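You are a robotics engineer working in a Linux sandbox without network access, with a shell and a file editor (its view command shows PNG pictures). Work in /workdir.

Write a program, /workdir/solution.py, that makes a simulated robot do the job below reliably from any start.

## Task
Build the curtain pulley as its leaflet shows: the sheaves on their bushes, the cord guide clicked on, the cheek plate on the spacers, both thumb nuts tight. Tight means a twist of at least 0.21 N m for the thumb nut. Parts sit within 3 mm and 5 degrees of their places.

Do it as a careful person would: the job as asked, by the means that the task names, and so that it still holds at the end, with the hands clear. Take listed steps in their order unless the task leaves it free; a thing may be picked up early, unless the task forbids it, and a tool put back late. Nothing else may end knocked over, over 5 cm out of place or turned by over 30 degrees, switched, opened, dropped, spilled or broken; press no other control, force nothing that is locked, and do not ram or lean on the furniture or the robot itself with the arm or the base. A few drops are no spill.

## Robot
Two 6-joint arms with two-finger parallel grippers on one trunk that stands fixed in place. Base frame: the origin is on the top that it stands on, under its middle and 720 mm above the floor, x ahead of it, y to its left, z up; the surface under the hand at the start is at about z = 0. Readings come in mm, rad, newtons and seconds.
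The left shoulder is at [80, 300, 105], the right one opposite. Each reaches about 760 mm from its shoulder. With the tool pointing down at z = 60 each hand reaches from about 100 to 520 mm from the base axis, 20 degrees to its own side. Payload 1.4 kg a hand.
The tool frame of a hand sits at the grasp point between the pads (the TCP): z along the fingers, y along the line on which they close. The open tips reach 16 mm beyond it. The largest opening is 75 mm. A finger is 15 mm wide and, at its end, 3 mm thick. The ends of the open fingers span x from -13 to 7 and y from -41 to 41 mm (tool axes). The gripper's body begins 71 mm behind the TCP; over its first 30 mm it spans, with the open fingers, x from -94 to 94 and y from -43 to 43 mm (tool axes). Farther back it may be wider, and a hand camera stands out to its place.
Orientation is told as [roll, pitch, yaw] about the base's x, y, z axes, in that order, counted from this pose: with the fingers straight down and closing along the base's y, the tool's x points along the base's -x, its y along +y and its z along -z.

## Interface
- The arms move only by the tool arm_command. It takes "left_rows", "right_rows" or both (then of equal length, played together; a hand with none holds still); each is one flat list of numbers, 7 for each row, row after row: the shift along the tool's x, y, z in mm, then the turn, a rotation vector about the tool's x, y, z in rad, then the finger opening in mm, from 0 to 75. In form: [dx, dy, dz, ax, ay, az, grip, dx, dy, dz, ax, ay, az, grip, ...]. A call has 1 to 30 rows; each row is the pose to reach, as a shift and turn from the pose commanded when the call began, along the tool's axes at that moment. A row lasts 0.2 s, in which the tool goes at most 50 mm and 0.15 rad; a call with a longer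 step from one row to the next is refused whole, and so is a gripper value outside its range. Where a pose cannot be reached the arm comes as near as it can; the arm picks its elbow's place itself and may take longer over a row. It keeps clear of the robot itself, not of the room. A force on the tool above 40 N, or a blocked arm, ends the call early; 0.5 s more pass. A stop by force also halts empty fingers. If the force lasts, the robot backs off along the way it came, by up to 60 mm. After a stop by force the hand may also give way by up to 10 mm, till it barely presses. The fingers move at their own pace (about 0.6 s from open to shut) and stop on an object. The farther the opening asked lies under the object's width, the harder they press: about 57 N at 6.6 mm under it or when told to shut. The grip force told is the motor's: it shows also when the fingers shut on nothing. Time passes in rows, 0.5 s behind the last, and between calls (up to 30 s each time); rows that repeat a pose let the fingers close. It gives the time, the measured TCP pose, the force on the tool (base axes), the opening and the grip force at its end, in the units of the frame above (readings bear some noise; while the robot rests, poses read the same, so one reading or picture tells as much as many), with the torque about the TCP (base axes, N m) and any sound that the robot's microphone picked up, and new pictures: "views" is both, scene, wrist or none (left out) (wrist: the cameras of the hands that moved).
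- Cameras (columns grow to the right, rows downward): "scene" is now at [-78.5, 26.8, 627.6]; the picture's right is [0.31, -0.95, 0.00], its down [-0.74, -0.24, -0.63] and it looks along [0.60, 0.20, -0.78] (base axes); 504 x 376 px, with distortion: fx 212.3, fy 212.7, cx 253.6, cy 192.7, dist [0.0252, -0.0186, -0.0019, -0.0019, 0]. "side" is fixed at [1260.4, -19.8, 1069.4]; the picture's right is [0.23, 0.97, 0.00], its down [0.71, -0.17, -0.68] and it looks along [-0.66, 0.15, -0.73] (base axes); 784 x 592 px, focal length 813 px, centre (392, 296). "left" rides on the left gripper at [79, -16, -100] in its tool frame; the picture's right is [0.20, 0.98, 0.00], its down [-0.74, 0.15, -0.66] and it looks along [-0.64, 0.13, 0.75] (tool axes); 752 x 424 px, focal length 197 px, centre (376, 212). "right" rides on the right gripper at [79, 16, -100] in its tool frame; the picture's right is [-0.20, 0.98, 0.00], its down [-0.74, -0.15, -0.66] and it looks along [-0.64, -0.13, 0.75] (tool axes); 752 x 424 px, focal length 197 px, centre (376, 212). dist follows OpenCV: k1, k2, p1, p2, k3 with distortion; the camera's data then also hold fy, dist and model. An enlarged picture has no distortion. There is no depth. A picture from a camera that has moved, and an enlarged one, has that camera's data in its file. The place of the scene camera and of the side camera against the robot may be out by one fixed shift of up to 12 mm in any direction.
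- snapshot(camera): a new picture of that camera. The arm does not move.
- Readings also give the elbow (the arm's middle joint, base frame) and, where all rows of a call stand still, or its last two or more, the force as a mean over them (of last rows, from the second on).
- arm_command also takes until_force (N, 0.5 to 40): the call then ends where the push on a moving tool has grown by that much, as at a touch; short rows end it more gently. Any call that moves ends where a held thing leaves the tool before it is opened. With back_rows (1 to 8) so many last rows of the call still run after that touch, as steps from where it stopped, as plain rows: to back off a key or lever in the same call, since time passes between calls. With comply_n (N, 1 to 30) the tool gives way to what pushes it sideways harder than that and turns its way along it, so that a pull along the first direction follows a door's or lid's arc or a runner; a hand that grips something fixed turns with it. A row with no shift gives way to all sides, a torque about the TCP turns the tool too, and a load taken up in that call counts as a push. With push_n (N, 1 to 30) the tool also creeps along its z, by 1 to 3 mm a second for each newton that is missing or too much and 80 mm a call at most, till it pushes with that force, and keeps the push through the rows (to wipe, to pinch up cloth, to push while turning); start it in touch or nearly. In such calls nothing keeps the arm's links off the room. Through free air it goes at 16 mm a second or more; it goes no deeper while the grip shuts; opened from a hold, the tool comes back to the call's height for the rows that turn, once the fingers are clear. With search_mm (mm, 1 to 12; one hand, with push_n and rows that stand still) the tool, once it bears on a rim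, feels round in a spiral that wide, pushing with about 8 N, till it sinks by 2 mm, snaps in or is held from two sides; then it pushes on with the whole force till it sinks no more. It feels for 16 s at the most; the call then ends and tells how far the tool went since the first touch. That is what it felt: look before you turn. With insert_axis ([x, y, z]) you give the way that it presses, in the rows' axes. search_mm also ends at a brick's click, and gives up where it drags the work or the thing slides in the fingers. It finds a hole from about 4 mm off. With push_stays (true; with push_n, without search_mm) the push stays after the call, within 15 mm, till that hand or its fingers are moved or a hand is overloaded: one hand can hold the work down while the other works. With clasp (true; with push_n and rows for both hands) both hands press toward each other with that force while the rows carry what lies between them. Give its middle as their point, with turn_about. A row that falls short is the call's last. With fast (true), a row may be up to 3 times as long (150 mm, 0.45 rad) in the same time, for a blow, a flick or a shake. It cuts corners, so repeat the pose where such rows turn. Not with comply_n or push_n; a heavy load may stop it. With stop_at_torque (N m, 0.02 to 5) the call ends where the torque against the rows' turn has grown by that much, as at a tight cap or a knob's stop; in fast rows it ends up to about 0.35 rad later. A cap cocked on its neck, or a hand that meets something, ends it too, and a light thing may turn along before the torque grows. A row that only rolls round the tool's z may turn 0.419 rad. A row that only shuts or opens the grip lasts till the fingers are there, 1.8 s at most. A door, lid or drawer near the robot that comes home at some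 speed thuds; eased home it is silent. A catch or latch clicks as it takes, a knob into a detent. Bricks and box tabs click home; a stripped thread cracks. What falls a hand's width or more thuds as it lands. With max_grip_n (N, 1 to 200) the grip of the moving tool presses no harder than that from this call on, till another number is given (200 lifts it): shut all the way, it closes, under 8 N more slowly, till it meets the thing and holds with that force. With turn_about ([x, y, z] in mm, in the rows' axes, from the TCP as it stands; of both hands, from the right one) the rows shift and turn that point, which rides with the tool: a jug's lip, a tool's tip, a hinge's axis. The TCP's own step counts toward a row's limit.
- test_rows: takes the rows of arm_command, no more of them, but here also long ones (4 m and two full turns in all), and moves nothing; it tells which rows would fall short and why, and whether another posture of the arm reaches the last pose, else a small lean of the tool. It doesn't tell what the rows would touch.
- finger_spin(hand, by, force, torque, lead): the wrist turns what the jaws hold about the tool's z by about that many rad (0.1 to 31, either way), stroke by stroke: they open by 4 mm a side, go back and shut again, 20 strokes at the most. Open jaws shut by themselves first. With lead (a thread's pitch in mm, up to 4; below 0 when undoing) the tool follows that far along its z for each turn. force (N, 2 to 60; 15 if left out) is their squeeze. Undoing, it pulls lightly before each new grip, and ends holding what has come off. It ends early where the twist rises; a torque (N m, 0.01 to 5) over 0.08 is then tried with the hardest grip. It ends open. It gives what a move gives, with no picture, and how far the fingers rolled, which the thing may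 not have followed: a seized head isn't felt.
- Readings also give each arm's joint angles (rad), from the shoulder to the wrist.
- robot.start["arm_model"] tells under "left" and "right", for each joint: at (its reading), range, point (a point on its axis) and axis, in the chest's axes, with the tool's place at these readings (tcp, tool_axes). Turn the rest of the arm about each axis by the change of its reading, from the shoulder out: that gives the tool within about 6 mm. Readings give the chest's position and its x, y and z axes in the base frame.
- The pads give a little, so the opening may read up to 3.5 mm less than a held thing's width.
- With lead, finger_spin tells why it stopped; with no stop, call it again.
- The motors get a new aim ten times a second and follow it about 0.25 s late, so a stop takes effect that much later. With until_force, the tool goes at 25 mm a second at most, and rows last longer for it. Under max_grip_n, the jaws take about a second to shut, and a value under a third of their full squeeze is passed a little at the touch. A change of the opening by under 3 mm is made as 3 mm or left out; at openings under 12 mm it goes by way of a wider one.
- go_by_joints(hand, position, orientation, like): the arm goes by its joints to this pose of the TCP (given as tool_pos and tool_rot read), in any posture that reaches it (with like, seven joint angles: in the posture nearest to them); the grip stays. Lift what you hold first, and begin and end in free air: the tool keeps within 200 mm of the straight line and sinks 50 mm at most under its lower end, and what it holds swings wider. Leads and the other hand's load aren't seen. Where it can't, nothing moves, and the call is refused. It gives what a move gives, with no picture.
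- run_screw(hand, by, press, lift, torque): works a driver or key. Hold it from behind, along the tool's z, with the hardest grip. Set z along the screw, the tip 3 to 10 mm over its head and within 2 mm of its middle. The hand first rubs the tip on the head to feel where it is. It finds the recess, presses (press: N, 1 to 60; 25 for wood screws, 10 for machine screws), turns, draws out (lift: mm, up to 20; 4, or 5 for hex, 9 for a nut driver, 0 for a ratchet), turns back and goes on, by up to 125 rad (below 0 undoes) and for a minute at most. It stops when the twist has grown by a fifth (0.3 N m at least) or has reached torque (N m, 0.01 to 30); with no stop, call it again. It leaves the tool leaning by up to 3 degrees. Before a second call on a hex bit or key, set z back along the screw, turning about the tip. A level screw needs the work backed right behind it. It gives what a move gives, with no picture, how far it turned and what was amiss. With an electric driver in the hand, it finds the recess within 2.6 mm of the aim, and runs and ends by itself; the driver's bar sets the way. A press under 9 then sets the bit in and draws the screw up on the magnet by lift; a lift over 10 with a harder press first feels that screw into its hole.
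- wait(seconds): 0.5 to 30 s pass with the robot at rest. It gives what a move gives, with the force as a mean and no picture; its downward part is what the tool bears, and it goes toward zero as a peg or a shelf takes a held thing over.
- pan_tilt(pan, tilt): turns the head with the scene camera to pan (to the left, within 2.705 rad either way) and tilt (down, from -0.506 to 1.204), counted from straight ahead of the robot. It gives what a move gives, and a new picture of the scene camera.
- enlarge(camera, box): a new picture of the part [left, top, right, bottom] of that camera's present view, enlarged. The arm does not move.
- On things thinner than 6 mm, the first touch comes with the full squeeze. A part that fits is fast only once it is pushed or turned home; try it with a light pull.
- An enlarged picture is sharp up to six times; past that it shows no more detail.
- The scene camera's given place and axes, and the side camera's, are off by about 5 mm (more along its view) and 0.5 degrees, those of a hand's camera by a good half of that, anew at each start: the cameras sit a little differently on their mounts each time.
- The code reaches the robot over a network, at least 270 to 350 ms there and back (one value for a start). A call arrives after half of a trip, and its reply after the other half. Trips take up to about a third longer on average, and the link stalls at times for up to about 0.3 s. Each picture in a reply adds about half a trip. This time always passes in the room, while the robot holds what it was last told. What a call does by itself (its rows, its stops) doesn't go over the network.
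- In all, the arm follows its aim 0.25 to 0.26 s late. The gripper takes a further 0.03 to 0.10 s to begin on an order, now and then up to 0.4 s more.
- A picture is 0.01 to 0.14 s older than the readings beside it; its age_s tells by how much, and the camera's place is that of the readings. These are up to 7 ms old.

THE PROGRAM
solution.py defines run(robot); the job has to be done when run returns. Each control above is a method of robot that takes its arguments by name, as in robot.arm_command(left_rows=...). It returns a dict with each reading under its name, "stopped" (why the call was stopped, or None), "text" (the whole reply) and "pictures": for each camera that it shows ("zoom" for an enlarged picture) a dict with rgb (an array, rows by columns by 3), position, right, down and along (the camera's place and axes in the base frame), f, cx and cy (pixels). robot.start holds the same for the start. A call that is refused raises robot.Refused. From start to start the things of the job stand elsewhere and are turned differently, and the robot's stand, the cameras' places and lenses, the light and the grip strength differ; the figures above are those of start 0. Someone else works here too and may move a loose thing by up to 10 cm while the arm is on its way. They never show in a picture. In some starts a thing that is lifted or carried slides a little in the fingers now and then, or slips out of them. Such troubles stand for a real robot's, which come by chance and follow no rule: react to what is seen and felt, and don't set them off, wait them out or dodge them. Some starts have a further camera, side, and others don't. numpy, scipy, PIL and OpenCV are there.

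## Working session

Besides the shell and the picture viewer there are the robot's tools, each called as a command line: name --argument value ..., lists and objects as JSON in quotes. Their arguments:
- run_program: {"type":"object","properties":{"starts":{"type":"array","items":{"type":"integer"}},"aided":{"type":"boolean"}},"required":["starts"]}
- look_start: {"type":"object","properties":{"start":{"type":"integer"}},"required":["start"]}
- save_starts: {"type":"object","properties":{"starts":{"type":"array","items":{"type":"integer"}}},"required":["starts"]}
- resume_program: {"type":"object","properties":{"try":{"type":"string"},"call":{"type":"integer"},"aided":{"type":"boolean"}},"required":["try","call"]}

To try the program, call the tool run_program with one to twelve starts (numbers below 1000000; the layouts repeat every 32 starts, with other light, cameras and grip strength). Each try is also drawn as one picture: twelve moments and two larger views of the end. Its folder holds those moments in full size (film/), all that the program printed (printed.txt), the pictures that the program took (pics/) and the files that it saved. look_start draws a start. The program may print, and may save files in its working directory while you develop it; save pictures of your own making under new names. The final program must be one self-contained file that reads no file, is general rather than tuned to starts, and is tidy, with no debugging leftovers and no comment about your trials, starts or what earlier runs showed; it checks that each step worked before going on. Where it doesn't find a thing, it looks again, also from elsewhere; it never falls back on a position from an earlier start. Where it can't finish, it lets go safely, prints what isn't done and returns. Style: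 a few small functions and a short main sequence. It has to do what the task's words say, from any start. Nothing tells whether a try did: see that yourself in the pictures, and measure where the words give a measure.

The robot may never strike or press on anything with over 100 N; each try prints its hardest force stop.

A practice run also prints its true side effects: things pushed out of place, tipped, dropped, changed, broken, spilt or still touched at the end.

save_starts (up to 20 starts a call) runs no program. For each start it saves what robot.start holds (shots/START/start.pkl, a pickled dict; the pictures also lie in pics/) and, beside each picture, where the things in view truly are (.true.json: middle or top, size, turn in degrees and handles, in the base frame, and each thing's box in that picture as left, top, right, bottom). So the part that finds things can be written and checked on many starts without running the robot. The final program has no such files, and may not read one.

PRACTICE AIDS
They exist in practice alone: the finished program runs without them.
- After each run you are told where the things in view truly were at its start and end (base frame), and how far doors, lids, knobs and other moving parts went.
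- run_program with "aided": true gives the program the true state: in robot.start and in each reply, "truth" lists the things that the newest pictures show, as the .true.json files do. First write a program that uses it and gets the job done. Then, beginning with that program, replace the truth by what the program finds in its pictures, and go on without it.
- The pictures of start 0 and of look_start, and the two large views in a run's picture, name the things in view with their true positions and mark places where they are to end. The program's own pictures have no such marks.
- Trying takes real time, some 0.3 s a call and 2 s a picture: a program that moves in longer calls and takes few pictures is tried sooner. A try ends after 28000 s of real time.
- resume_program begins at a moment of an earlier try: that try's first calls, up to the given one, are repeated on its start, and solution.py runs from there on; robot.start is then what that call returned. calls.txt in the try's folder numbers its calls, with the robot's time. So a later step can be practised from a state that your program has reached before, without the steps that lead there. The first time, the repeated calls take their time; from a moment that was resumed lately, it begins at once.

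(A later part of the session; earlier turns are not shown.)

```bash
cd /workdir; cat src/i_hands.py
```

```text
def look_at(arm, kind, T, margin):
    return arm.look(middle_of(kind, T), kind.size[0] * 0.4 + margin + 6)


def close_on(arm, kind, rest, T):
    """Grip a part that is seen at T."""
    if not -6 < arm.grip(0) - rest.width < 12:
        raise Failure(f"the {kind.name} is not in the hand")
    arm.load = (kind, squared(kind, inv(arm.tool()) @ T))


def see_thing(bench, arm, thing, guess):
    """Measure the pose of a loose thing from close by. None if it is not as expected, but is seen round about."""
    kind, middle = thing.kind, middle_of(thing.kind, guess)
    spread = [4, 4, 4, 0.008, 0.008, 0.1 if kind.period or not thing.upright else 0.001]
    angles = (0,) if thing.upright or is_bar(kind) else (0, 0.2, -0.2, 0.4, -0.4)
    guesses = [G for a in angles for G in variants(kind, yawed(a, middle) @ shifted(guess, -middle))]
    view, others = look_at(arm, kind, guess, 14), [arm.hand()] + bench.obstacles(thing)
    found, _ = best_fit(view, kind.shape, guesses, 14, spread, others, level=False, keep=5)
    near, _ = refine([view], kind.shape, guess, spread, others, 2.5)
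    T, score = polish(view, kind.shape, [found, near], spread, others)
    if score > 0.62:
        return T
    bench.loose.remove(thing)
    bench.misses.append(thing.middle)
    take_in(bench, arm.look(middle, 120), [arm.hand()], 300)
    if kind in bench.missing():
        raise Failure(f"the {kind.name} is not where it was")
    return None


def pick(bench, carry):
    """Look at a thing from close by, grip it and lift it. False if it lies too differently for that carry.

    A stretched arm falls short of its readings, so it looks again at a small part, and comes down by small steps.
    """
    thing, arm, kind, target = carry.thing, carry.arm, carry.thing.kind, carry.start
    stretched = arm.is_stretched(target)
    arm.grip(thing.rest.width + 18)
    bench.travel(arm, backed(target, HOVER))
    for _ in range(3 if stretched and kind is not PLATE else 1):
        T = see_thing(bench, arm, thing, target @ carry.hold)
        if T is None:
            return False
        target = T @ yawed(0 if is_bar(kind) else heading(inv(T) @ target @ carry.hold)) @ inv(carry.hold)
        if norm(turn_of(inv(carry.start) @ target)) > 0.2 or norm(target[:3, 3] - carry.start[:3, 3]) > 35:
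            bench.loose[bench.loose.index(thing)] = Thing(kind, thing.rest, T, thing.stance[2, 3])
            return False
        if not in_range(arm.solve(target), 0):
            raise Failure(f"the {kind.name} is out of this hand's reach")
        arm.move(shifted(target, EZ * 20) if stretched else backed(target, 22), 1.5)
    for step in [shifted(target, EZ * height) for height in range(15, 0, -3)] if stretched else [backed(target, 8)]:
        arm.move(step)
    arm.move(target, 1.0)
    if norm(arm.tool()[:3, 3] - target[:3, 3]) > 6:
        raise Failure(f"the hand does not come to rest at the {kind.name}")
    close_on(arm, kind, thing.rest, T)
    bench.loose.remove(thing)
    arm.move(shifted(target, way_out(arm, carry.start, bench.obstacles())), 8, pace=0.5)
    return True


def see_load(bench, arm):
    """Measure how the part sits in the hand. Returns the view."""
    (kind, hold), (fingers, tool) = arm.load, arm.hand()
    view, others = look_at(arm, kind, tool @ hold, 12), [(fingers, tool)] + bench.obstacles()
    spread = [3, 0.7, 3, 0.01, 0.05, 0.01] if kind is not NUT else [3, 0.7, 3, 0.03, 0.05, 0.05]
    T, _ = refine([view], kind.shape, tool @ hold, spread, others, 2.5, tool[:3, :3])
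    T, score = polish(view, kind.shape, [tool @ hold, T], spread, others, tool[:3, :3])
    if score < 0.72:
        guesses = [G for a in np.arange(-0.6, 0.61, 0.1) for G in variants(kind, tool @ pose(axes=turn(EY * a)) @ hold)]
        slid, _ = best_fit(view, kind.shape, guesses, 12, spread, others, False, keep=5, axes=tool[:3, :3])
        slid, other = polish(view, kind.shape, [slid], spread, others, tool[:3, :3])
        T, score = (slid, other) if other > max(score + 0.05, 0.62) else (T, score)
    if score < 0.55 or arm.value("finger_gap") < 10:
        raise Failure(f"the {kind.name} is not seen in the hand")
    arm.load = (kind, inv(tool) @ T)
    return view


def see_seat(bench, arm, seat, views, others):
    """Measure the pose of a seat from where the hand is."""
    views, others = [arm.look(apply(bench.frame, seat.place), 90)] + views, [arm.hand()] + bench.parts() + others
    spread = [4, 4, 4, 0.02, 0.02, 0.02]
    frame, score = refine(views, FRAME, bench.frame, spread, others, 3)
    if score < 0.7:
        guesses = [bench.frame @ yawed(a) for a in np.linspace(-0.2, 0.2, 15)]
        moved, _ = best_fit(views[0], FRAME, guesses, 25, LOOSE, others, False, 4, 5)
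        moved, other = refine(views, FRAME, moved, spread, others, 2)
        frame, score = (moved, other) if other > score + 0.04 else (frame, score)
    if score < 0.55:
        raise Failure("the frame is not where it was")
    if norm(frame[:2, 3] - bench.frame[:2, 3]) > 6 or abs(heading(inv(bench.frame) @ frame)) > 0.04:
        bench.frame = levelled(frame)
    return frame @ pose(seat.place)


def sight(bench, arm, seat):
    """The pose that the held part is to have in its seat, and how far above that it is; the plate, at its higher end."""
    view = see_load(bench, arm)
    held = arm.tool() @ arm.load[1]
    place = see_seat(bench, arm, seat, [view], [(seat.kind.shape, held)])
    local = inv(place) @ held
    angle = np.round(heading(local) / np.pi) * np.pi if is_bar(seat.kind) else heading(local)
    return place @ yawed(angle), local[2, 3] + (seat.kind is PLATE) * max(STUDS * abs(local[2, 0]) - 1.5, 0)


def swayed(arm, goal, height, side=0.0, tilt=0.0, lane=0.0):
    """The tool's pose that holds the part over its goal: shifted and tilted toward one finger, and shifted across that."""
    toward = unit(arm.tool()[:3, 1] * (1, 1, 0))
    across = np.cross(EZ, toward)
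    return pose(apply(goal, EZ * height) + toward * side + across * lane, turn(across * tilt) @ goal[:3, :3]) @ inv(arm.load[1])


def line_up(bench, arm, seat, rim):
    """Bring the held part just over its pins. Returns the pose that it is to have in its seat."""
    goal, height = sight(bench, arm, seat)
    for above in (10, 3, 3)[bool(height < rim + 12):]:
        arm.move(swayed(arm, goal, rim + above), 1.0)
        goal, height = sight(bench, arm, seat)
        if above == 3 and norm((inv(goal) @ arm.tool() @ arm.load[1])[:2, 3]) < 1:
            break
    return goal


def enter(bench, arm, seat):
    """Start the held part on its pins: straight, or else slid to and fro over them, tilted or turned, till it catches."""
    rim = seat.entry - seat.place[2]
    tilt, twist = (0, 0.03) if seat.kind is PLATE else (0.13, 0)
    sweep = [(3, 1), (0, 1), (-3, 1), (-6, 1), (-4, 0), (-3, -1), (0, -1), (3, -1), (6, -1), (4, 0)]
    for lanes in ((0, 2, -2), (1, -1, 3, -3), (0, -2, 2)):
        goal = line_up(bench, arm, seat, rim)
        for lane in (None,) * (seat.kind.shape is not SHEAVE) + lanes:
            if lane is None:
                arm.push(*[swayed(arm, goal, rim + z) for z in (2, -2, -5)], force=(0, 0, 2), pace=0.05)
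            else:
                path = [swayed(arm, goal @ yawed(twist * way), rim - 1, side, tilt * way, lane) for side, way in sweep]
                arm.push(swayed(arm, goal, rim + 2, 3, tilt, lane), *path, swayed(arm, goal, rim - 3),
                         force=[0] + [3] * (len(path) + 1), pace=0.4)
            goal, height = sight(bench, arm, seat)
            if height < rim - 3:
                return goal, height
        arm.push(swayed(arm, goal, rim + 6))
    raise Failure(f"the {seat.kind.name} did not go on")


def has_clicked(bench):
    return any(sound in arm.heard for arm in bench.arms for sound in ("snap", "click"))


def is_down(bench, seat, height, slack):
    """Whether a part at a height over its seat is as far down as pushing gets it. The guide has to have clicked."""
    return height < slack + THREAD * (seat.kind is NUT) and (has_clicked(bench) or seat.kind is not GUIDE)


def turn_over(bench, arm):
    """Lift the guide off its pegs and lay it on its side, so that it is next stood on its other face."""
    arm.push(arm.tool(), pace=0.2)
    arm.move(shifted(arm.tool(), EZ * 45), pace=0.2)
    arm.load = (GUIDE, arm.load[1] @ pose(EZ * GUIDE.size[2], turn(EX * np.pi)))
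    put_aside(bench, arm, GUIDE.rests[1:])


def work_down(bench, arm, seat, goal, height):
    """Slide the held part down its pins; where it sticks, rock it under a growing push. Returns whether it stays on.

    The guide looks the same either way up but clicks only one way: if the hardest push brings no click, it is taken off.
    """
    depth, hold, forces = THREAD * (seat.kind is NUT), arm.load[1], [0, 2, 5, 8, 11, 14, 17, 21, 25, 29, 33]
    rocking = [(0, 0)] + [(0, 1), (-1, 1), (-1, 0), (0, -1), (1, -1), (1, 0)] * 2 + [(0, 0)]
    try:
        while forces:
            before, share = height, np.clip((height - depth) / 5, 0, 1)
            if forces[0]:
                arm.push(*[swayed(arm, goal, height - 3, 6 * share * side, 0.11 * share * tilt) for side, tilt in rocking],
                         force=forces[0], pace=0.5)
            if not forces[0] or (share == 1 and seat.kind.shape is not SHEAVE):
                arm.push(arm.tool(), swayed(arm, goal, depth - 3), pace=0.12, until_force=6)
            elif forces[0] > 15:
                arm.push(arm.tool(), pace=0.3)
            goal, height = sight(bench, arm, seat)
            if is_down(bench, seat, height, 1.0) or norm(turn_of(inv(hold) @ arm.load[1])[:2]) > 0.1:
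                break
            if height > before - 2 or not forces[0]:
                forces.pop(0)
    except Failure:
        let_go(arm)
        raise
    if seat.kind is GUIDE and len(forces) < 3 and height < 3 and not has_clicked(bench):
        turn_over(bench, arm)
        return False
    let_go(arm)
    return True


def let_go(arm):
    """Stop pushing, open the fingers and draw back."""
    arm.push(arm.tool(), pace=0.2)
    arm.grip(arm.value("finger_gap") + 10)
    arm.load = None
    tool = arm.tool()
    arm.push(tool @ pose((0, 0, -18)), backed(tool, HOVER), pace=0.3)


def hangings(seat):
    """The poses over its seat, in groups of look-alikes, in which a part may hang on its pins: the plate also aslant."""
    rim = seat.entry - seat.place[2]
    if seat.kind is PLATE:
        ends = itertools.product(np.linspace(0, rim, 5), repeat=2)
        return [[pose(EZ * (a + b) / 2, turn(EY * (a - b) / (2 * STUDS)))] for a, b in ends]
    return [variants(seat.kind, pose(EZ * z)) for z in np.arange(0, rim + 1, 3)]


def see_seated(bench, arm, seat):
    """The pose of a seat, and that of the part on its pins or None, as seen from the open hand."""
    kind, T = seat.kind, bench.frame @ pose(seat.place)
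    view = look_at(arm, kind, T, 20)
    place = see_seat(bench, arm, seat, [], [(kind.shape, T)])
    others = [arm.hand(), (FRAME, place @ inv(pose(seat.place)))] + bench.parts()
    spread, reach = [1, 1, 3, 0.03, 0.03, 0.1 if kind is NUT else 0.005], 4 if kind is PLATE else 1.5
    fits = [best_fit(view, kind.shape, place @ guesses, 2.5, spread, others, False, reach, 1) for guesses in hangings(seat)]
    T, _ = max(fits, key=lambda fit: fit[1] - norm((inv(place) @ fit[0])[:2, 3]) / 25)
    T, score = polish(view, kind.shape, [T], spread, others)
    return place, T if score > 0.6 and norm((inv(place) @ T)[:2, 3]) < 5 else None


def come_over(bench, seat, height):
    """Bring an open hand over a part that is at a height on its pins. Returns the carry by which it would hold it."""
    rest = seat.kind.rests[0]
    carry = plan_seating(bench, Thing(seat.kind, rest, bench.frame @ pose(seat.place), seat.place[2] + height), seat)
    if carry.arm is None:
        raise Failure(f"there is no room to take the {seat.kind.name} on its pins")
    carry.arm.grip(rest.width + 14)
    bench.travel(carry.arm, backed(carry.start, HOVER + 10))
    return carry


def settle(bench, arm, seat):
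    """See that a part is down on its pins; if it is not, take it again and work it down. False if it is not there."""
    place, T = see_seated(bench, arm, seat)
    for _ in range(4):
        if T is None:
            return False
        local = inv(place) @ T
        if is_down(bench, seat, local[2, 3], 1.8) and local[2, 2] > np.cos(0.07):
            return True
        carry = come_over(bench, seat, local[2, 3])
        arm = carry.arm
        place, T = see_seated(bench, arm, seat)
        if T is not None:
            level = pose(T[:3, 3], (carry.start @ carry.hold)[:3, :3])
            T = T @ yawed(0 if is_bar(seat.kind) else heading(inv(T) @ level))
            for height, within in ((22, 1.5), (0, 1.0)):
                arm.move(backed(level @ inv(carry.hold), height), within, pace=0.4)
            close_on(arm, seat.kind, seat.kind.rests[0], T)
            goal, height = sight(bench, arm, seat)
            if height > seat.entry - seat.place[2] - 2:
                goal, height = enter(bench, arm, seat)
            if not work_down(bench, arm, seat, goal, height):
                return False
            place, T = see_seated(bench, arm, seat)
    raise Failure(f"the {seat.kind.name} does not go down")


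def set_down(bench, arm, end, rest):
    """Lower the held part, from where the tool at end holds it, till it or the hand meets the top; leave it in a rest."""
    kind, hold = arm.load
    bench.travel(arm, backed(end, HOVER))
    with contextlib.suppress(Failure):
        see_load(bench, arm)
    hand = np.array([ball for link, *ball in body_balls(arm.side, rest.width) if link == 6])
    heights = np.r_[apply(end, hand[:, :3])[:, 2] - hand[:, 3], apply(end @ arm.load[1], kind.shape.points)[:, 2]]
    low = shifted(end, -EZ * heights.min())
    for height in (8, 0):
        arm.move(backed(low, height), 1.5, pace=0.3)
    if arm.tool()[2, 3] > low[2, 3] + 8:
        raise Failure(f"the {kind.name} does not get down to the top")
    let_go(arm)
    bench.loose.append(Thing(kind, rest, end @ hold))


def put_aside(bench, arm, rests=None):
    """Set the held part down wherever there is room, in the first of some rests that the hand can give it."""
    (kind, hold), near = arm.load, np.array([300, 150 * arm.side, 0])
    for drop, rest in itertools.product((0, 20), rests or kind.rests):
        spots = free_spots(bench, Thing(kind, rest, pose(near)), near)
        ends = [best_pose(arm, landings(kind, rest, spot + EZ * drop, rests is not None) @ inv(hold), bench.obstacles(),
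                          rest.width + 10, lambda T: backed(T, HOVER), arm.load) for spot in spots]
        _, end = cheapest((cost + k / 2, T) for k, (cost, T) in enumerate(ends))
        if end is not None:
            return set_down(bench, arm, end, rest)
    raise Failure(f"there is no room to put the {kind.name} down")


def make_way(bench, end):
    """Slide one end of the leaflet back, by less than it may be out of place, and see how things then stand."""
    arm, start, finish = plan_nudge(bench, end)
    bench.park(*bench.arms)
    arm.grip(0)
    bench.travel(arm, backed(start, HOVER))
    arm.move(start, 3, pace=0.5)
    if arm.move(finish, pace=0.15, until_force=20):
        arm.move(finish, pace=0.15, until_force=20)
    bench.fixtures, bench.made_way = swung(bench, end).fixtures, True
    arm.move(backed(start, 2 * HOVER), pace=0.5)
    bench.park(arm)
    survey(bench)


def fetch(bench, seat):
    """Pick up a part for a seat and return the carry to it. First make room for the hand, or lay the part better, if need be."""
    for _ in range(8):
        things = [thing for thing in bench.loose if thing.kind is seat.kind]
        if not things:
            bench.misses.clear()
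            raise Failure(f"no {seat.kind.name} is to be found")
        carry, rest = plan_fetch(bench, things, seat)
        end = np.sign(apply(inv(bench.fixtures[LEAFLET]), things[0].middle)[0])
        if carry.cost > 22 and not bench.made_way and plan_fetch(swung(bench, end), things, seat)[0].cost < carry.cost - 4:
            make_way(bench, end)
        elif carry.arm is None:
            bench.misses += [thing.middle for thing in things]
            raise Failure(f"no hand can bring the {seat.kind.name} to its seat")
        elif pick(bench, carry):
            if rest is None:
                return carry
            set_down(bench, carry.arm, carry.end, rest)
    raise Failure(f"the {seat.kind.name} never lies well enough to be brought to its seat")


def put_on(bench, seat):
    """Fetch a part and put it on its pins. Returns the arm that did it."""
    for _ in range(3):
        carry = fetch(bench, seat)
        bench.travel(carry.arm, shifted(carry.end, EZ * (max(seat.entry + 14, 64) - seat.place[2])))
        if work_down(bench, carry.arm, seat, *enter(bench, carry.arm, seat)):
            return carry.arm
    raise Failure(f"the {seat.kind.name} does not click on")


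def plan_strokes(bench, seat):
    """The arm, the hold and the headings of the longest clockwise stroke that turns a nut on its stud."""
    place, obstacles, options = bench.frame @ pose(seat.place), bench.obstacles(), []
    angles = np.arange(2 * np.pi, -2 * np.pi, -0.13)
    for (cost, hold), arm in itertools.product(holds(Thing(NUT, NUT.rests[0], place, seat.place[2]), False)[:11], bench.arms):
        free = [best_pose(arm, [place @ yawed(a) @ inv(hold)], obstacles, 42, lambda T: backed(T, HOVER))[0] < 12 for a in angles]
        for ok, run in itertools.groupby(zip(free, angles), lambda pair: pair[0]):
            stroke = [a for _, a in run][1:-1]
            if ok and len(stroke) > 4:
                options.append((cost + 100 / min(len(stroke), 25), arm, hold, stroke[max(len(stroke) - 25, 0) // 2:][:25]))
    if not options:
        raise Failure("no hand can turn the thumb nut")
    return cheapest(options)[1:]


def twist(arm, path, stride):
    """Turn the held nut along a path, by strides while it runs freely. Returns how far along it got, and the torque."""
    done, torque = 0, 0.0
    while done < len(path) - 1 and torque < TIGHT:
        ahead = path[done + 1:done + 1 + (stride if torque < 0.16 else 1)]
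        arm.push(*ahead, force=3, pace=1)
        done, torque = done + len(ahead), arm.value("ft_torque")[2]
    return done, torque


def tighten(bench, seat):
    """Screw a nut down, stroke by stroke, until it is tight."""
    arm, hold, angles = plan_strokes(bench, seat)
    advance = (angles[0] - angles[-1]) / (2 * np.pi) * PITCH
    arm.grip(42)
    bench.travel(arm, backed(bench.frame @ yawed(angles[0], seat.place + EZ * THREAD) @ inv(hold), HOVER))
    for _ in range(int(THREAD / advance) + 8):
        place, T = see_seated(bench, arm, seat)
        if T is None:
            raise Failure("the thumb nut is not seen on its stud")
        height = (inv(place) @ T)[2, 3]
        path = [place @ yawed(a, EZ * max(height - 1, 0)) @ inv(hold) for a in angles]
        arm.move(path[0], 1.5, pace=0.5)
        arm.grip(0)
        done, torque = twist(arm, path, len(path) if height - advance > 1.7 else 2)
        arm.push(arm.tool(), pace=0.5)
        arm.grip(42)
        if torque >= TIGHT and height - advance < 2.5:
            return arm.move(backed(arm.tool(), HOVER), pace=0.5)
        arm.push(*[shifted(T, EZ * 2) for T in path[done::-1]], pace=1)
    raise Failure("the thumb nut does not come tight")
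```

```bash
cd /workdir; cat src/d_things.py src/e_find.py src/w_main.py
```

```text
def star(z):
    angle = np.linspace(0, 2 * np.pi, 73)
    radius = 13.87 + 1.71 * np.cos(6 * angle)
    return np.c_[radius * np.cos(angle), radius * np.sin(angle), np.full(73, z)]


def resting(height, *ways, about=EY):
    """The ways in which a part may rest, each given by its tilt in degrees, its middle's height, its width and tips."""
    return [Rest(pose((0, 0, z), turn(about * np.radians(tilt))) @ pose((0, 0, -height / 2)), width, tips)
            for tilt, z, width, tips in ways]


# width: what the fingers meet; tips: how far over the ground the fingertips hold it.
Rest = collections.namedtuple("Rest", "T width tips")
# period: the turn about its z after which a part looks the same, 0 if round; rests: the upright one first.
Kind = collections.namedtuple("Kind", "name shape colour size period rests")
# place: where the part's underside ends up on the frame; entry: the height at which it meets its pins.
Seat = collections.namedtuple("Seat", "kind place entry")

STUDS, AXLES, PEGS, DECK, BATTENS = 92.0, 41.0, (42.0, -53.0), 8.0, 16.0
THREAD, PITCH, TIGHT = 8.5, 1.25, 0.4  # mm of thread under a nut that is dropped on, mm a turn, and N m to turn it to
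FRAME = Shape(
    [((s * x, y), [(r, DECK), (r, top - bevel), (r - 1, top)]) for s in (-1, 1)
     for x, y, r, top, bevel in ((STUDS, 0, 4, 58, 2), (AXLES, 0, 5, 40, 1), (*PEGS, 3, 22, 1))],
    [((-109.7, -67.8, 2), (109.7, 66, 7.8)), ((-109.7, 60.1, 7.8), (109.7, 66, 41.6))])
LEAN = pose(axes=turn(EX * np.radians(62)))
LEAFLET = Shape(
    lines=[apply(LEAN, [(u, v, 0) for u, v in outline + outline[:1]]) for outline in (
        [(-210, 3), (210, 3), (210, 300), (-210, 300)], [(45, 13), (157, 13), (157, 83), (45, 83)],
        [(-124, 91), (-44, 66), (-44, 50), (-68, 14), (-159, 43), (-130, 70)])],
    hulls=[[(x, y, z) for x in (-210, 210) for y, z in ((0, 0), (141, 265), (146, 265), (5, 0))],
           [(x, y, z) for x in (-140, 140) for y, z in ((5, 0), (112, 200), (193, 0))],
           corners((-210, 5, 0), (210, 193, 3))], step=3)
BEHIND = Shape(hulls=[corners((-600, 280, 0), (600, 900, 270))])  # out of sight behind the leaflet: to be kept out of
REST = Shape(boxes=[((x, -27.5, 0), (x + 17.5, 27.5, BATTENS)) for x in (-77.5, 60)])
MAST = Shape(rods=[(0, 0, 45, 0, 110), (0, 0, 22, 110, 250)])
SHEAVE = Shape([((0, 0), [(28.5, 0.55), (28.5, 3.45)]), ((0, 0), [(28.5, 14.5), (28.5, 17.4), (27.9, 18)])],
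               lines=[circle((0, 0, 18), 10.35)], rods=[(0, 0, 22, 1, 17)], step=0.8)
BUSH = Kind("bush", Shape([((0, 0), [(13, 0.5), (13, 2.5), (12.5, 3)]), ((0, 0), [(9, 3), (9, 23.4), (8.4, 24)])],
                          lines=[circle((0, 0, z), r) for r, z in ((5.5, 0.5), (5.5, 23.4), (6.1, 24))], step=0.6),
            "bronze", (26, 18, 24), 0, resting(24, (0, 12, 18, 8), (101, 11, 18, 3), (180, 12, 26, 12)))
RED = Kind("red sheave", SHEAVE, "red", (57, 57, 18), 0, resting(18, (0, 9, 57, 0.5)))
WHITE = RED._replace(name="white sheave", colour="pale")
SPACER = Kind("spacer", Shape([((0, 0), [(8.45, 0), (9, 0.6), (9, 23.4), (8.45, 24)])],
                              lines=[circle((0, 0, z), 5.05) for z in (0, 24)], step=0.6),
              "grey", (18, 18, 24), 0, resting(24, (0, 12, 18, 7), (90, 9, 18, 3)))
GUIDE = Kind("cord guide", Shape(
    boxes=[((-52, -8.9, 0.1), (52, 8.9, 21.9))],
    lines=[circle((x, y, 11), 4.1, EX, EZ) for x in (-13, 13) for y in (-8.9, 8.9)]
    + [circle((x, 0, z), 3.6) for x in (-PEGS[0], PEGS[0]) for z in (0.1, 21.9)], step=0.8),
    "blue", (104, 18, 22), np.pi, resting(22, (0, 11, 18, 10), (90, 9, 22, 9), about=EX))
PLATE = Kind("cheek plate", Shape(
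    boxes=[((-110, -18.9, 0), (110, 18.9, 6))],
    lines=[circle((s * x, 0, z), r) for s in (-1, 1) for x, r in ((AXLES, 6), (STUDS, 4.95)) for z in (0, 6)]),
    "pale", (220, 38, 6), np.pi, resting(6, (0, 3, 38, -4)))
NUT = Kind("thumb nut", Shape([((0, 0), [(8.5, 0.2), (8.5, 6)])], lines=[star(6.4), star(17.6)]
                              + [circle((0, 0, z), 4.7) for z in (0.2, 17.6)], rods=[(0, 0, 13.2, 6.4, 17.6)], step=0.6),
           "yellow", (31, 28, 18), np.pi / 3, resting(18, (0, 9, 30, 4), (90, 14.5, 30, 5), (180, 9, 30, 2)))
STEPS = ([Seat(BUSH, (x, 0, DECK), 40) for x in (-AXLES, AXLES)]
         + [Seat(kind, (x, 0, 11), 32) for kind, x in ((RED, -AXLES), (WHITE, AXLES))]
         + [Seat(SPACER, (x, 0, DECK), 58) for x in (-STUDS, STUDS)]
         + [Seat(GUIDE, (0, PEGS[1], DECK), 22), Seat(PLATE, (0, 0, 32), 58)]
         + [Seat(NUT, (x, 0, 38), 58) for x in (-STUDS, STUDS)])


class Failure(Exception):
    """A step did not work out."""


class Thing:
    """A loose part in one of its rests, at the place and heading of a pose. Its stance is the ground under it."""

    def __init__(self, kind, rest, T, ground=0):
        self.kind, self.rest, self.upright = kind, rest, abs(rest.T[2, 2]) > 0.99
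        angle = np.subtract(*(np.arctan2(U[1, 0 if self.upright else 2], U[0, 0 if self.upright else 2]) for U in (T, rest.T)))
        self.stance = yawed(angle, (*middle_of(kind, T)[:2], ground))
        self.T = self.stance @ rest.T
        self.middle = middle_of(kind, self.T)


def middle_of(kind, T):
    return apply(T, EZ * kind.size[2] / 2)


def is_bar(kind):
    return kind.period == np.pi


def variants(kind, T):
    """The poses that may pass for T at a glance: a nut with its lobes turned, or the plate slid on by a hole."""
    if kind is PLATE:
        return [T @ pose(EX * x) for x in (0, 2 * AXLES, -2 * AXLES, STUDS - AXLES, AXLES - STUDS)]
    return [T @ yawed(a) for a in np.linspace(0, kind.period, 8, endpoint=False)] if kind is NUT else [T]


FLAT, LOOSE, UPRIGHT = [15, 15, 15, 0.01, 0.01, 0.1], [30, 30, 30, 0.1, 0.1, 0.1], [30, 30, 3, 0.005, 0.005, 0.1]


def stitch(tiles):
    """One picture from enlarged parts of the same view."""
    f = np.mean([t["f"] for t in tiles])
    corners = np.array([(np.array([(0, 0), t["rgb"].shape[1::-1]]) - (t["cx"], t["cy"])) * f / t["f"] for t in tiles])
    low = corners[:, 0].min(0)
    size = tuple((corners[:, 1].max(0) - low).astype(int))
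    total, weights = np.zeros(size[::-1] + (3,), np.float32), np.full(size[::-1], 1e-3, np.float32)
    for tile, (corner, _) in zip(tiles, corners):
        k = f / tile["f"]
        move = np.c_[np.eye(2) * k, corner - low + (k - 1) / 2]
        ramps = [np.minimum(np.arange(n), np.arange(n)[::-1]) for n in tile["rgb"].shape[:2]]
        weight = cv2.warpAffine(np.minimum.outer(*ramps).astype(np.float32), move, size)
        total += cv2.warpAffine(tile["rgb"], move, size, flags=cv2.INTER_CUBIC) * weight[..., None]
        weights += weight
    return dict(tiles[0], rgb=(total / weights[..., None] + 0.5).astype(np.uint8), f=f, cx=-low[0], cy=-low[1])


def colour_masks(view):
    """Where the picture has each of the parts' colours, judged against the wood of the top."""
    logs = np.log(cv2.GaussianBlur(view.rgb, (0, 0), 0.8).astype(np.float32) + 10)
    tones = np.dstack([logs[..., 0] - logs[..., 1], logs[..., 2] - logs[..., 1], logs.mean(2)])
    some = tones[::5, ::5].reshape(-1, 3)
    warmth = some[:, 0] - some[:, 1]
    wood = np.median(some[warmth > 0.6 * np.percentile(warmth, 90)], 0)
    red, blue, light = np.moveaxis(tones - wood, 2, 0)
    plain = (blue > 0.14) & (blue < 0.45) & (red < -0.06)
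    return {"red": (red > 0.35) & (blue > -0.05), "blue": (blue > 0.5) & (red < -0.25),
            "yellow": (blue < -0.2) & (red < 0.15), "bronze": (blue < -0.22) & (red > 0.02),
            "grey": plain, "pale": plain & (light > -0.05), "dark": plain & (light < -0.05)}


def blobs(view, mask, height, width, count, others=()):
    """The places at a height where a patch of that width stands out from its surroundings in a mask."""
    step = max(1.5, width / 10)
    grid = np.stack(np.meshgrid(np.arange(-120, 880, step), np.arange(-720, 720, step), [height]), -1)[:, :, 0]
    pixels = view.project(grid)
    plan = view.sample(pixels, mask.astype(np.float32))[..., 0] * view.within(pixels)
    score = cv2.GaussianBlur(plan, (0, 0), 0.35 * width / step) - cv2.GaussianBlur(plan, (0, 0), 0.9 * width / step)
    span = int(width / step) | 1
    peaks = (score == cv2.dilate(score, np.ones((span, span)))) & (score > 0.03)
    places = grid[peaks][np.argsort(-score[peaks])]
    for other, U in others:
        places = places[~other.hides(apply(inv(U), places), apply(inv(U), view.camera[:3, 3]), 2)]
    return places[:count]


def best_fit(view, shape, guesses, radius, spread=FLAT, others=(), level=True, reach=2.5, keep=3, axes=np.eye(3)):
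    """The pose near the guesses at which a shape fits best, and its score."""
    middle = apply(guesses[0], shape.points.mean(0))
    part = view.around(middle, radius + norm(shape.points - shape.points.mean(0)).max())
    fits = [refine([part], shape, T, spread, others, reach, axes) for T in seek(part, shape, guesses, radius, others, level, keep)]
    return max(fits, key=lambda fit: fit[1], default=(guesses[0], 0.0))


def polish(view, shape, poses, spread, others, axes=np.eye(3)):
    """The best of close fits from nearer and farther than some poses, as edges side by side may pass for one another."""
    rays = [(T, unit(apply(T, shape.points.mean(0)) - view.camera[:3, 3])) for T in poses]
    fits = [refine([view], shape, shifted(T, ray * s), spread, others, 1, axes) for T, ray in rays for s in (0, -2, 2, -4, 4)]
    return max(fits, key=lambda fit: fit[1])


def find_frame(view, shape, last):
    """The pose of the frame, whose shape includes what is on it: near where it last was, or else at a dark patch."""
    for place in [last[:3, 3] for _ in range(last is not None)] + list(blobs(view, colour_masks(view)["dark"], DECK, 130, 4)):
        guesses = [yawed(a, place * (1, 1, 0)) for a in np.radians(np.arange(0, 360, 4))]
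        T, score = best_fit(view, shape, guesses, 50 if last is None else 110, reach=4)
        if score > 0.55:
            return T
    return None


def find_leaflet(view, others):
    """The leaflet's pose, or None: where its face best covers what is pale and the most of its edges fit."""
    eye, pale = view.camera[:3, 3], colour_masks(view)["pale"].astype(np.float32) - 0.4
    grid = np.mgrid[0:view.size[1]:4, 0:view.size[0]:4][::-1].transpose(1, 2, 0)
    shown = shows(view, eye + 1500 * unit(view.ray(grid.reshape(-1, 2))), others).reshape(grid.shape[:2])
    pale *= cv2.resize(shown.astype(np.float32), tuple(view.size))
    sheet = np.array([(u, v, 0) for u in np.linspace(-231, 231, 12) for v in np.linspace(-15, 315, 12)])
    inside = (np.abs(sheet[:, 0]) < 210) & (np.abs(sheet[:, 1] - 150) < 150)
    weights = np.where(inside, 1 / inside.sum(), -0.7 / (~inside).sum())
    places, covers = np.array([(x, y, 0) for x in range(250, 800, 15) for y in range(-400, 400, 15)]), []
    for face in (yawed(a) @ LEAN for a in np.radians(np.arange(-200, 21, 5))):
        facing = places[(eye - places) @ face[:3, 2] > 100]
        scores = view.sample(view.project(apply(face, sheet) + facing[:, None]), pale)[..., 0] @ weights if len(facing) else []
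        covers += [(scores[k], yawed(heading(face), facing[k])) for k in np.argsort(scores)[-12:]]
    fits = []
    for _, T in sorted(covers, key=lambda option: -option[0])[:300]:
        T, score = refine([view], LEAFLET, T, UPRIGHT, others, 25)
        fits.append((len(view.outline(LEAFLET, T, others)[0]) * (score - 0.72), T))
    evidence, T = max(fits, key=lambda fit: fit[0])
    return levelled(T) if evidence > 15 else None


def coloured(view, mask, shape, T):
    """The share of a shape's picture that a mask covers."""
    area = np.zeros(view.size[::-1], np.uint8)
    cv2.fillConvexPoly(area, cv2.convexHull(view.project(apply(T, shape.points)).astype(np.int32)), 1)
    return mask[area > 0].sum() / max(area.sum(), 1)


def has_bore(view, thing):
    """Whether the end of a spacer that faces the camera is a bright ring round a dark hole."""
    z = 24.0 * (apply(inv(thing.T), view.camera[:3, 3])[2] > 12)
    hole, ring = (view.sample(view.project(apply(thing.T, circle((0, 0, z), r)))).mean(1) for r in (2, 7))
    return np.percentile(ring, 15) > 1.2 * np.median(hole)


def fit_thing(view, kind, rest, place, others):
    """The part in one rest that best fits near a place on the ground, and its score."""
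    period = kind.period if abs(rest.T[2, 2]) > 0.99 or is_bar(kind) else 2 * np.pi
    guesses = [yawed(a, place) @ rest.T for a in np.arange(0, period + 0.01, min(0.2, 10 / kind.size[0]))]
    spread, ground = [8, 8, 0.1, 0.003, 0.003, 0.2 if period else 0.001], place[2]
    T, score = best_fit(view, kind.shape, guesses, 0.5 * kind.size[0] + 10, spread, others)
    if kind is PLATE:
        flat = pose(view.on_level(view.project(T[:3, 3]), 0), T[:3, :3])
        (T, score), (flat, other) = (best_fit(view, kind.shape, variants(kind, G), 15, spread, others, keep=5) for G in (T, flat))
        battens = refine([view], REST, levelled(T), [3, 2, 0.1, 0.003, 0.003, 0.01], others + [(kind.shape, T)], 2)[1]
        if other > score + battens - 0.5:
            T, score, ground = flat, other, 0
    shown = len(view.outline(kind.shape, T, others)[0]) / max(len(view.outline(kind.shape, T)[0]), 40)
    thing = Thing(kind, rest, T, ground)
    if kind is SPACER:
        score += 0.1 if has_bore(view, thing) else -0.1
    return thing, score * min(shown / 0.6, 1) + 0.12 * (kind.shape is SHEAVE)


def find_parts(view, masks, kind, frame, others):
    """The parts of a kind that a view shows, each with a score."""
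    found, mask = [], masks[kind.colour]
    for place in blobs(view, mask, min(kind.size[1:]), kind.size[1], 16 if kind.colour in ("grey", "pale") else 6, others):
        if any(norm(thing.middle[:2] - place[:2]) < kind.size[0] / 2 and score > 0.9 for thing, score in found):
            continue
        on_deck = FRAME.distance(apply(inv(frame), [(*place[:2], 5)]))[0] < 0
        best, place[2] = (None, 0.7), BATTENS if kind is PLATE else DECK * on_deck
        for rest in kind.rests:
            if best[1] < 0.9:
                thing, score = fit_thing(view, kind, rest, place, others)
                if score > best[1] + 0.03 and coloured(view, mask, kind.shape, thing.T) > 0.15:
                    best = (thing, score)
        found += [best] if best[0] else []
    return found


def panorama(robot, camera, lens, places, times):
    """An enlarged view, tile by tile, of the part of a camera's picture that shows some places."""
    pixels = np.clip(lens.project(places), 0, lens.size - 1)
    tile, low = (lens.size / times).astype(int), pixels.min(0).astype(int)
    cells = np.unique((pixels - low) // (tile - 3), axis=0)
    boxes = [[int(a) for a in (*corner, *(corner + tile))] for corner in np.minimum(low + cells * (tile - 3), lens.size - tile)]
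    return View(stitch([robot.enlarge(camera=camera, box=box)["pictures"]["zoom"] for box in boxes]), lens.camera)


def shows(view, places, others):
    """Which places a view shows."""
    shown = view.within(view.project(places), 12)
    for shape, T in others:
        shown &= ~shape.hides(apply(inv(T), places), apply(inv(T), view.camera[:3, 3]), 10)
    return shown


def withdraw(bench):
    """Lift the hands out from among the things, the empty ones open, and park the arms."""
    for arm in bench.arms:
        if arm.load and arm.grip(0) < 10:
            arm.load = None
        if arm.tool()[2, 3] < 95:
            if not arm.load:
                arm.grip(max(arm.gap, arm.value("finger_gap") + 10))
            arm.move(backed(arm.tool(), HOVER), pace=0.4)
    bench.park(*bench.arms)


def take_stock(bench):
    """Find out afresh where everything is, and be ready with both hands empty."""
    if LEAFLET not in bench.fixtures:
        rise(bench)
    withdraw(bench)
    shown = survey(bench)
    for arm in bench.arms:
        if arm.load:
            put_aside(bench, arm)
    for arm in bench.arms:
        if arm.doubt:
            tune(bench, arm)
    return shown


def do_step(bench, seat):
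    """Seat one part. After any trouble, take stock and go on from how things then are."""
    for arm in bench.arms:
        arm.heard = ""
    for attempt in range(7):
        try:
            there = False
            if attempt or bench.frame is None:
                shown = take_stock(bench)
                there = attempt and seat.kind in bench.missing() and settle(bench, come_over(bench, seat, 10).arm, seat)
                if not there:
                    explore(bench, shown)
            if not (there or settle(bench, put_on(bench, seat), seat)):
                raise Failure(f"the {seat.kind.name} is not seen on its pins")
            if seat.kind is NUT:
                tighten(bench, seat)
            return bench.seated.append(seat)
        except Failure as trouble:
            print(f"Trouble: {trouble}.")
            for arm in bench.arms:
                arm.troubles.append(arm.angles())
    raise Failure(f"the {seat.kind.name} could not be fitted")


def run(robot):
    bench = Bench(robot)
    try:
        for seat in STEPS:
            do_step(bench, seat)
        print("The pulley is built.")
    except (Failure, robot.Refused) as trouble:
        print(f"Stopped: {trouble}. Not done: {', '.join(seat.kind.name for seat in STEPS if seat not in bench.seated)}.")
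    with contextlib.suppress(Failure, robot.Refused):
        for arm in bench.arms:
            if arm.load and arm.grip(0) > 10:
                put_aside(bench, arm)
        if bench.frame is not None:
            withdraw(bench)
```

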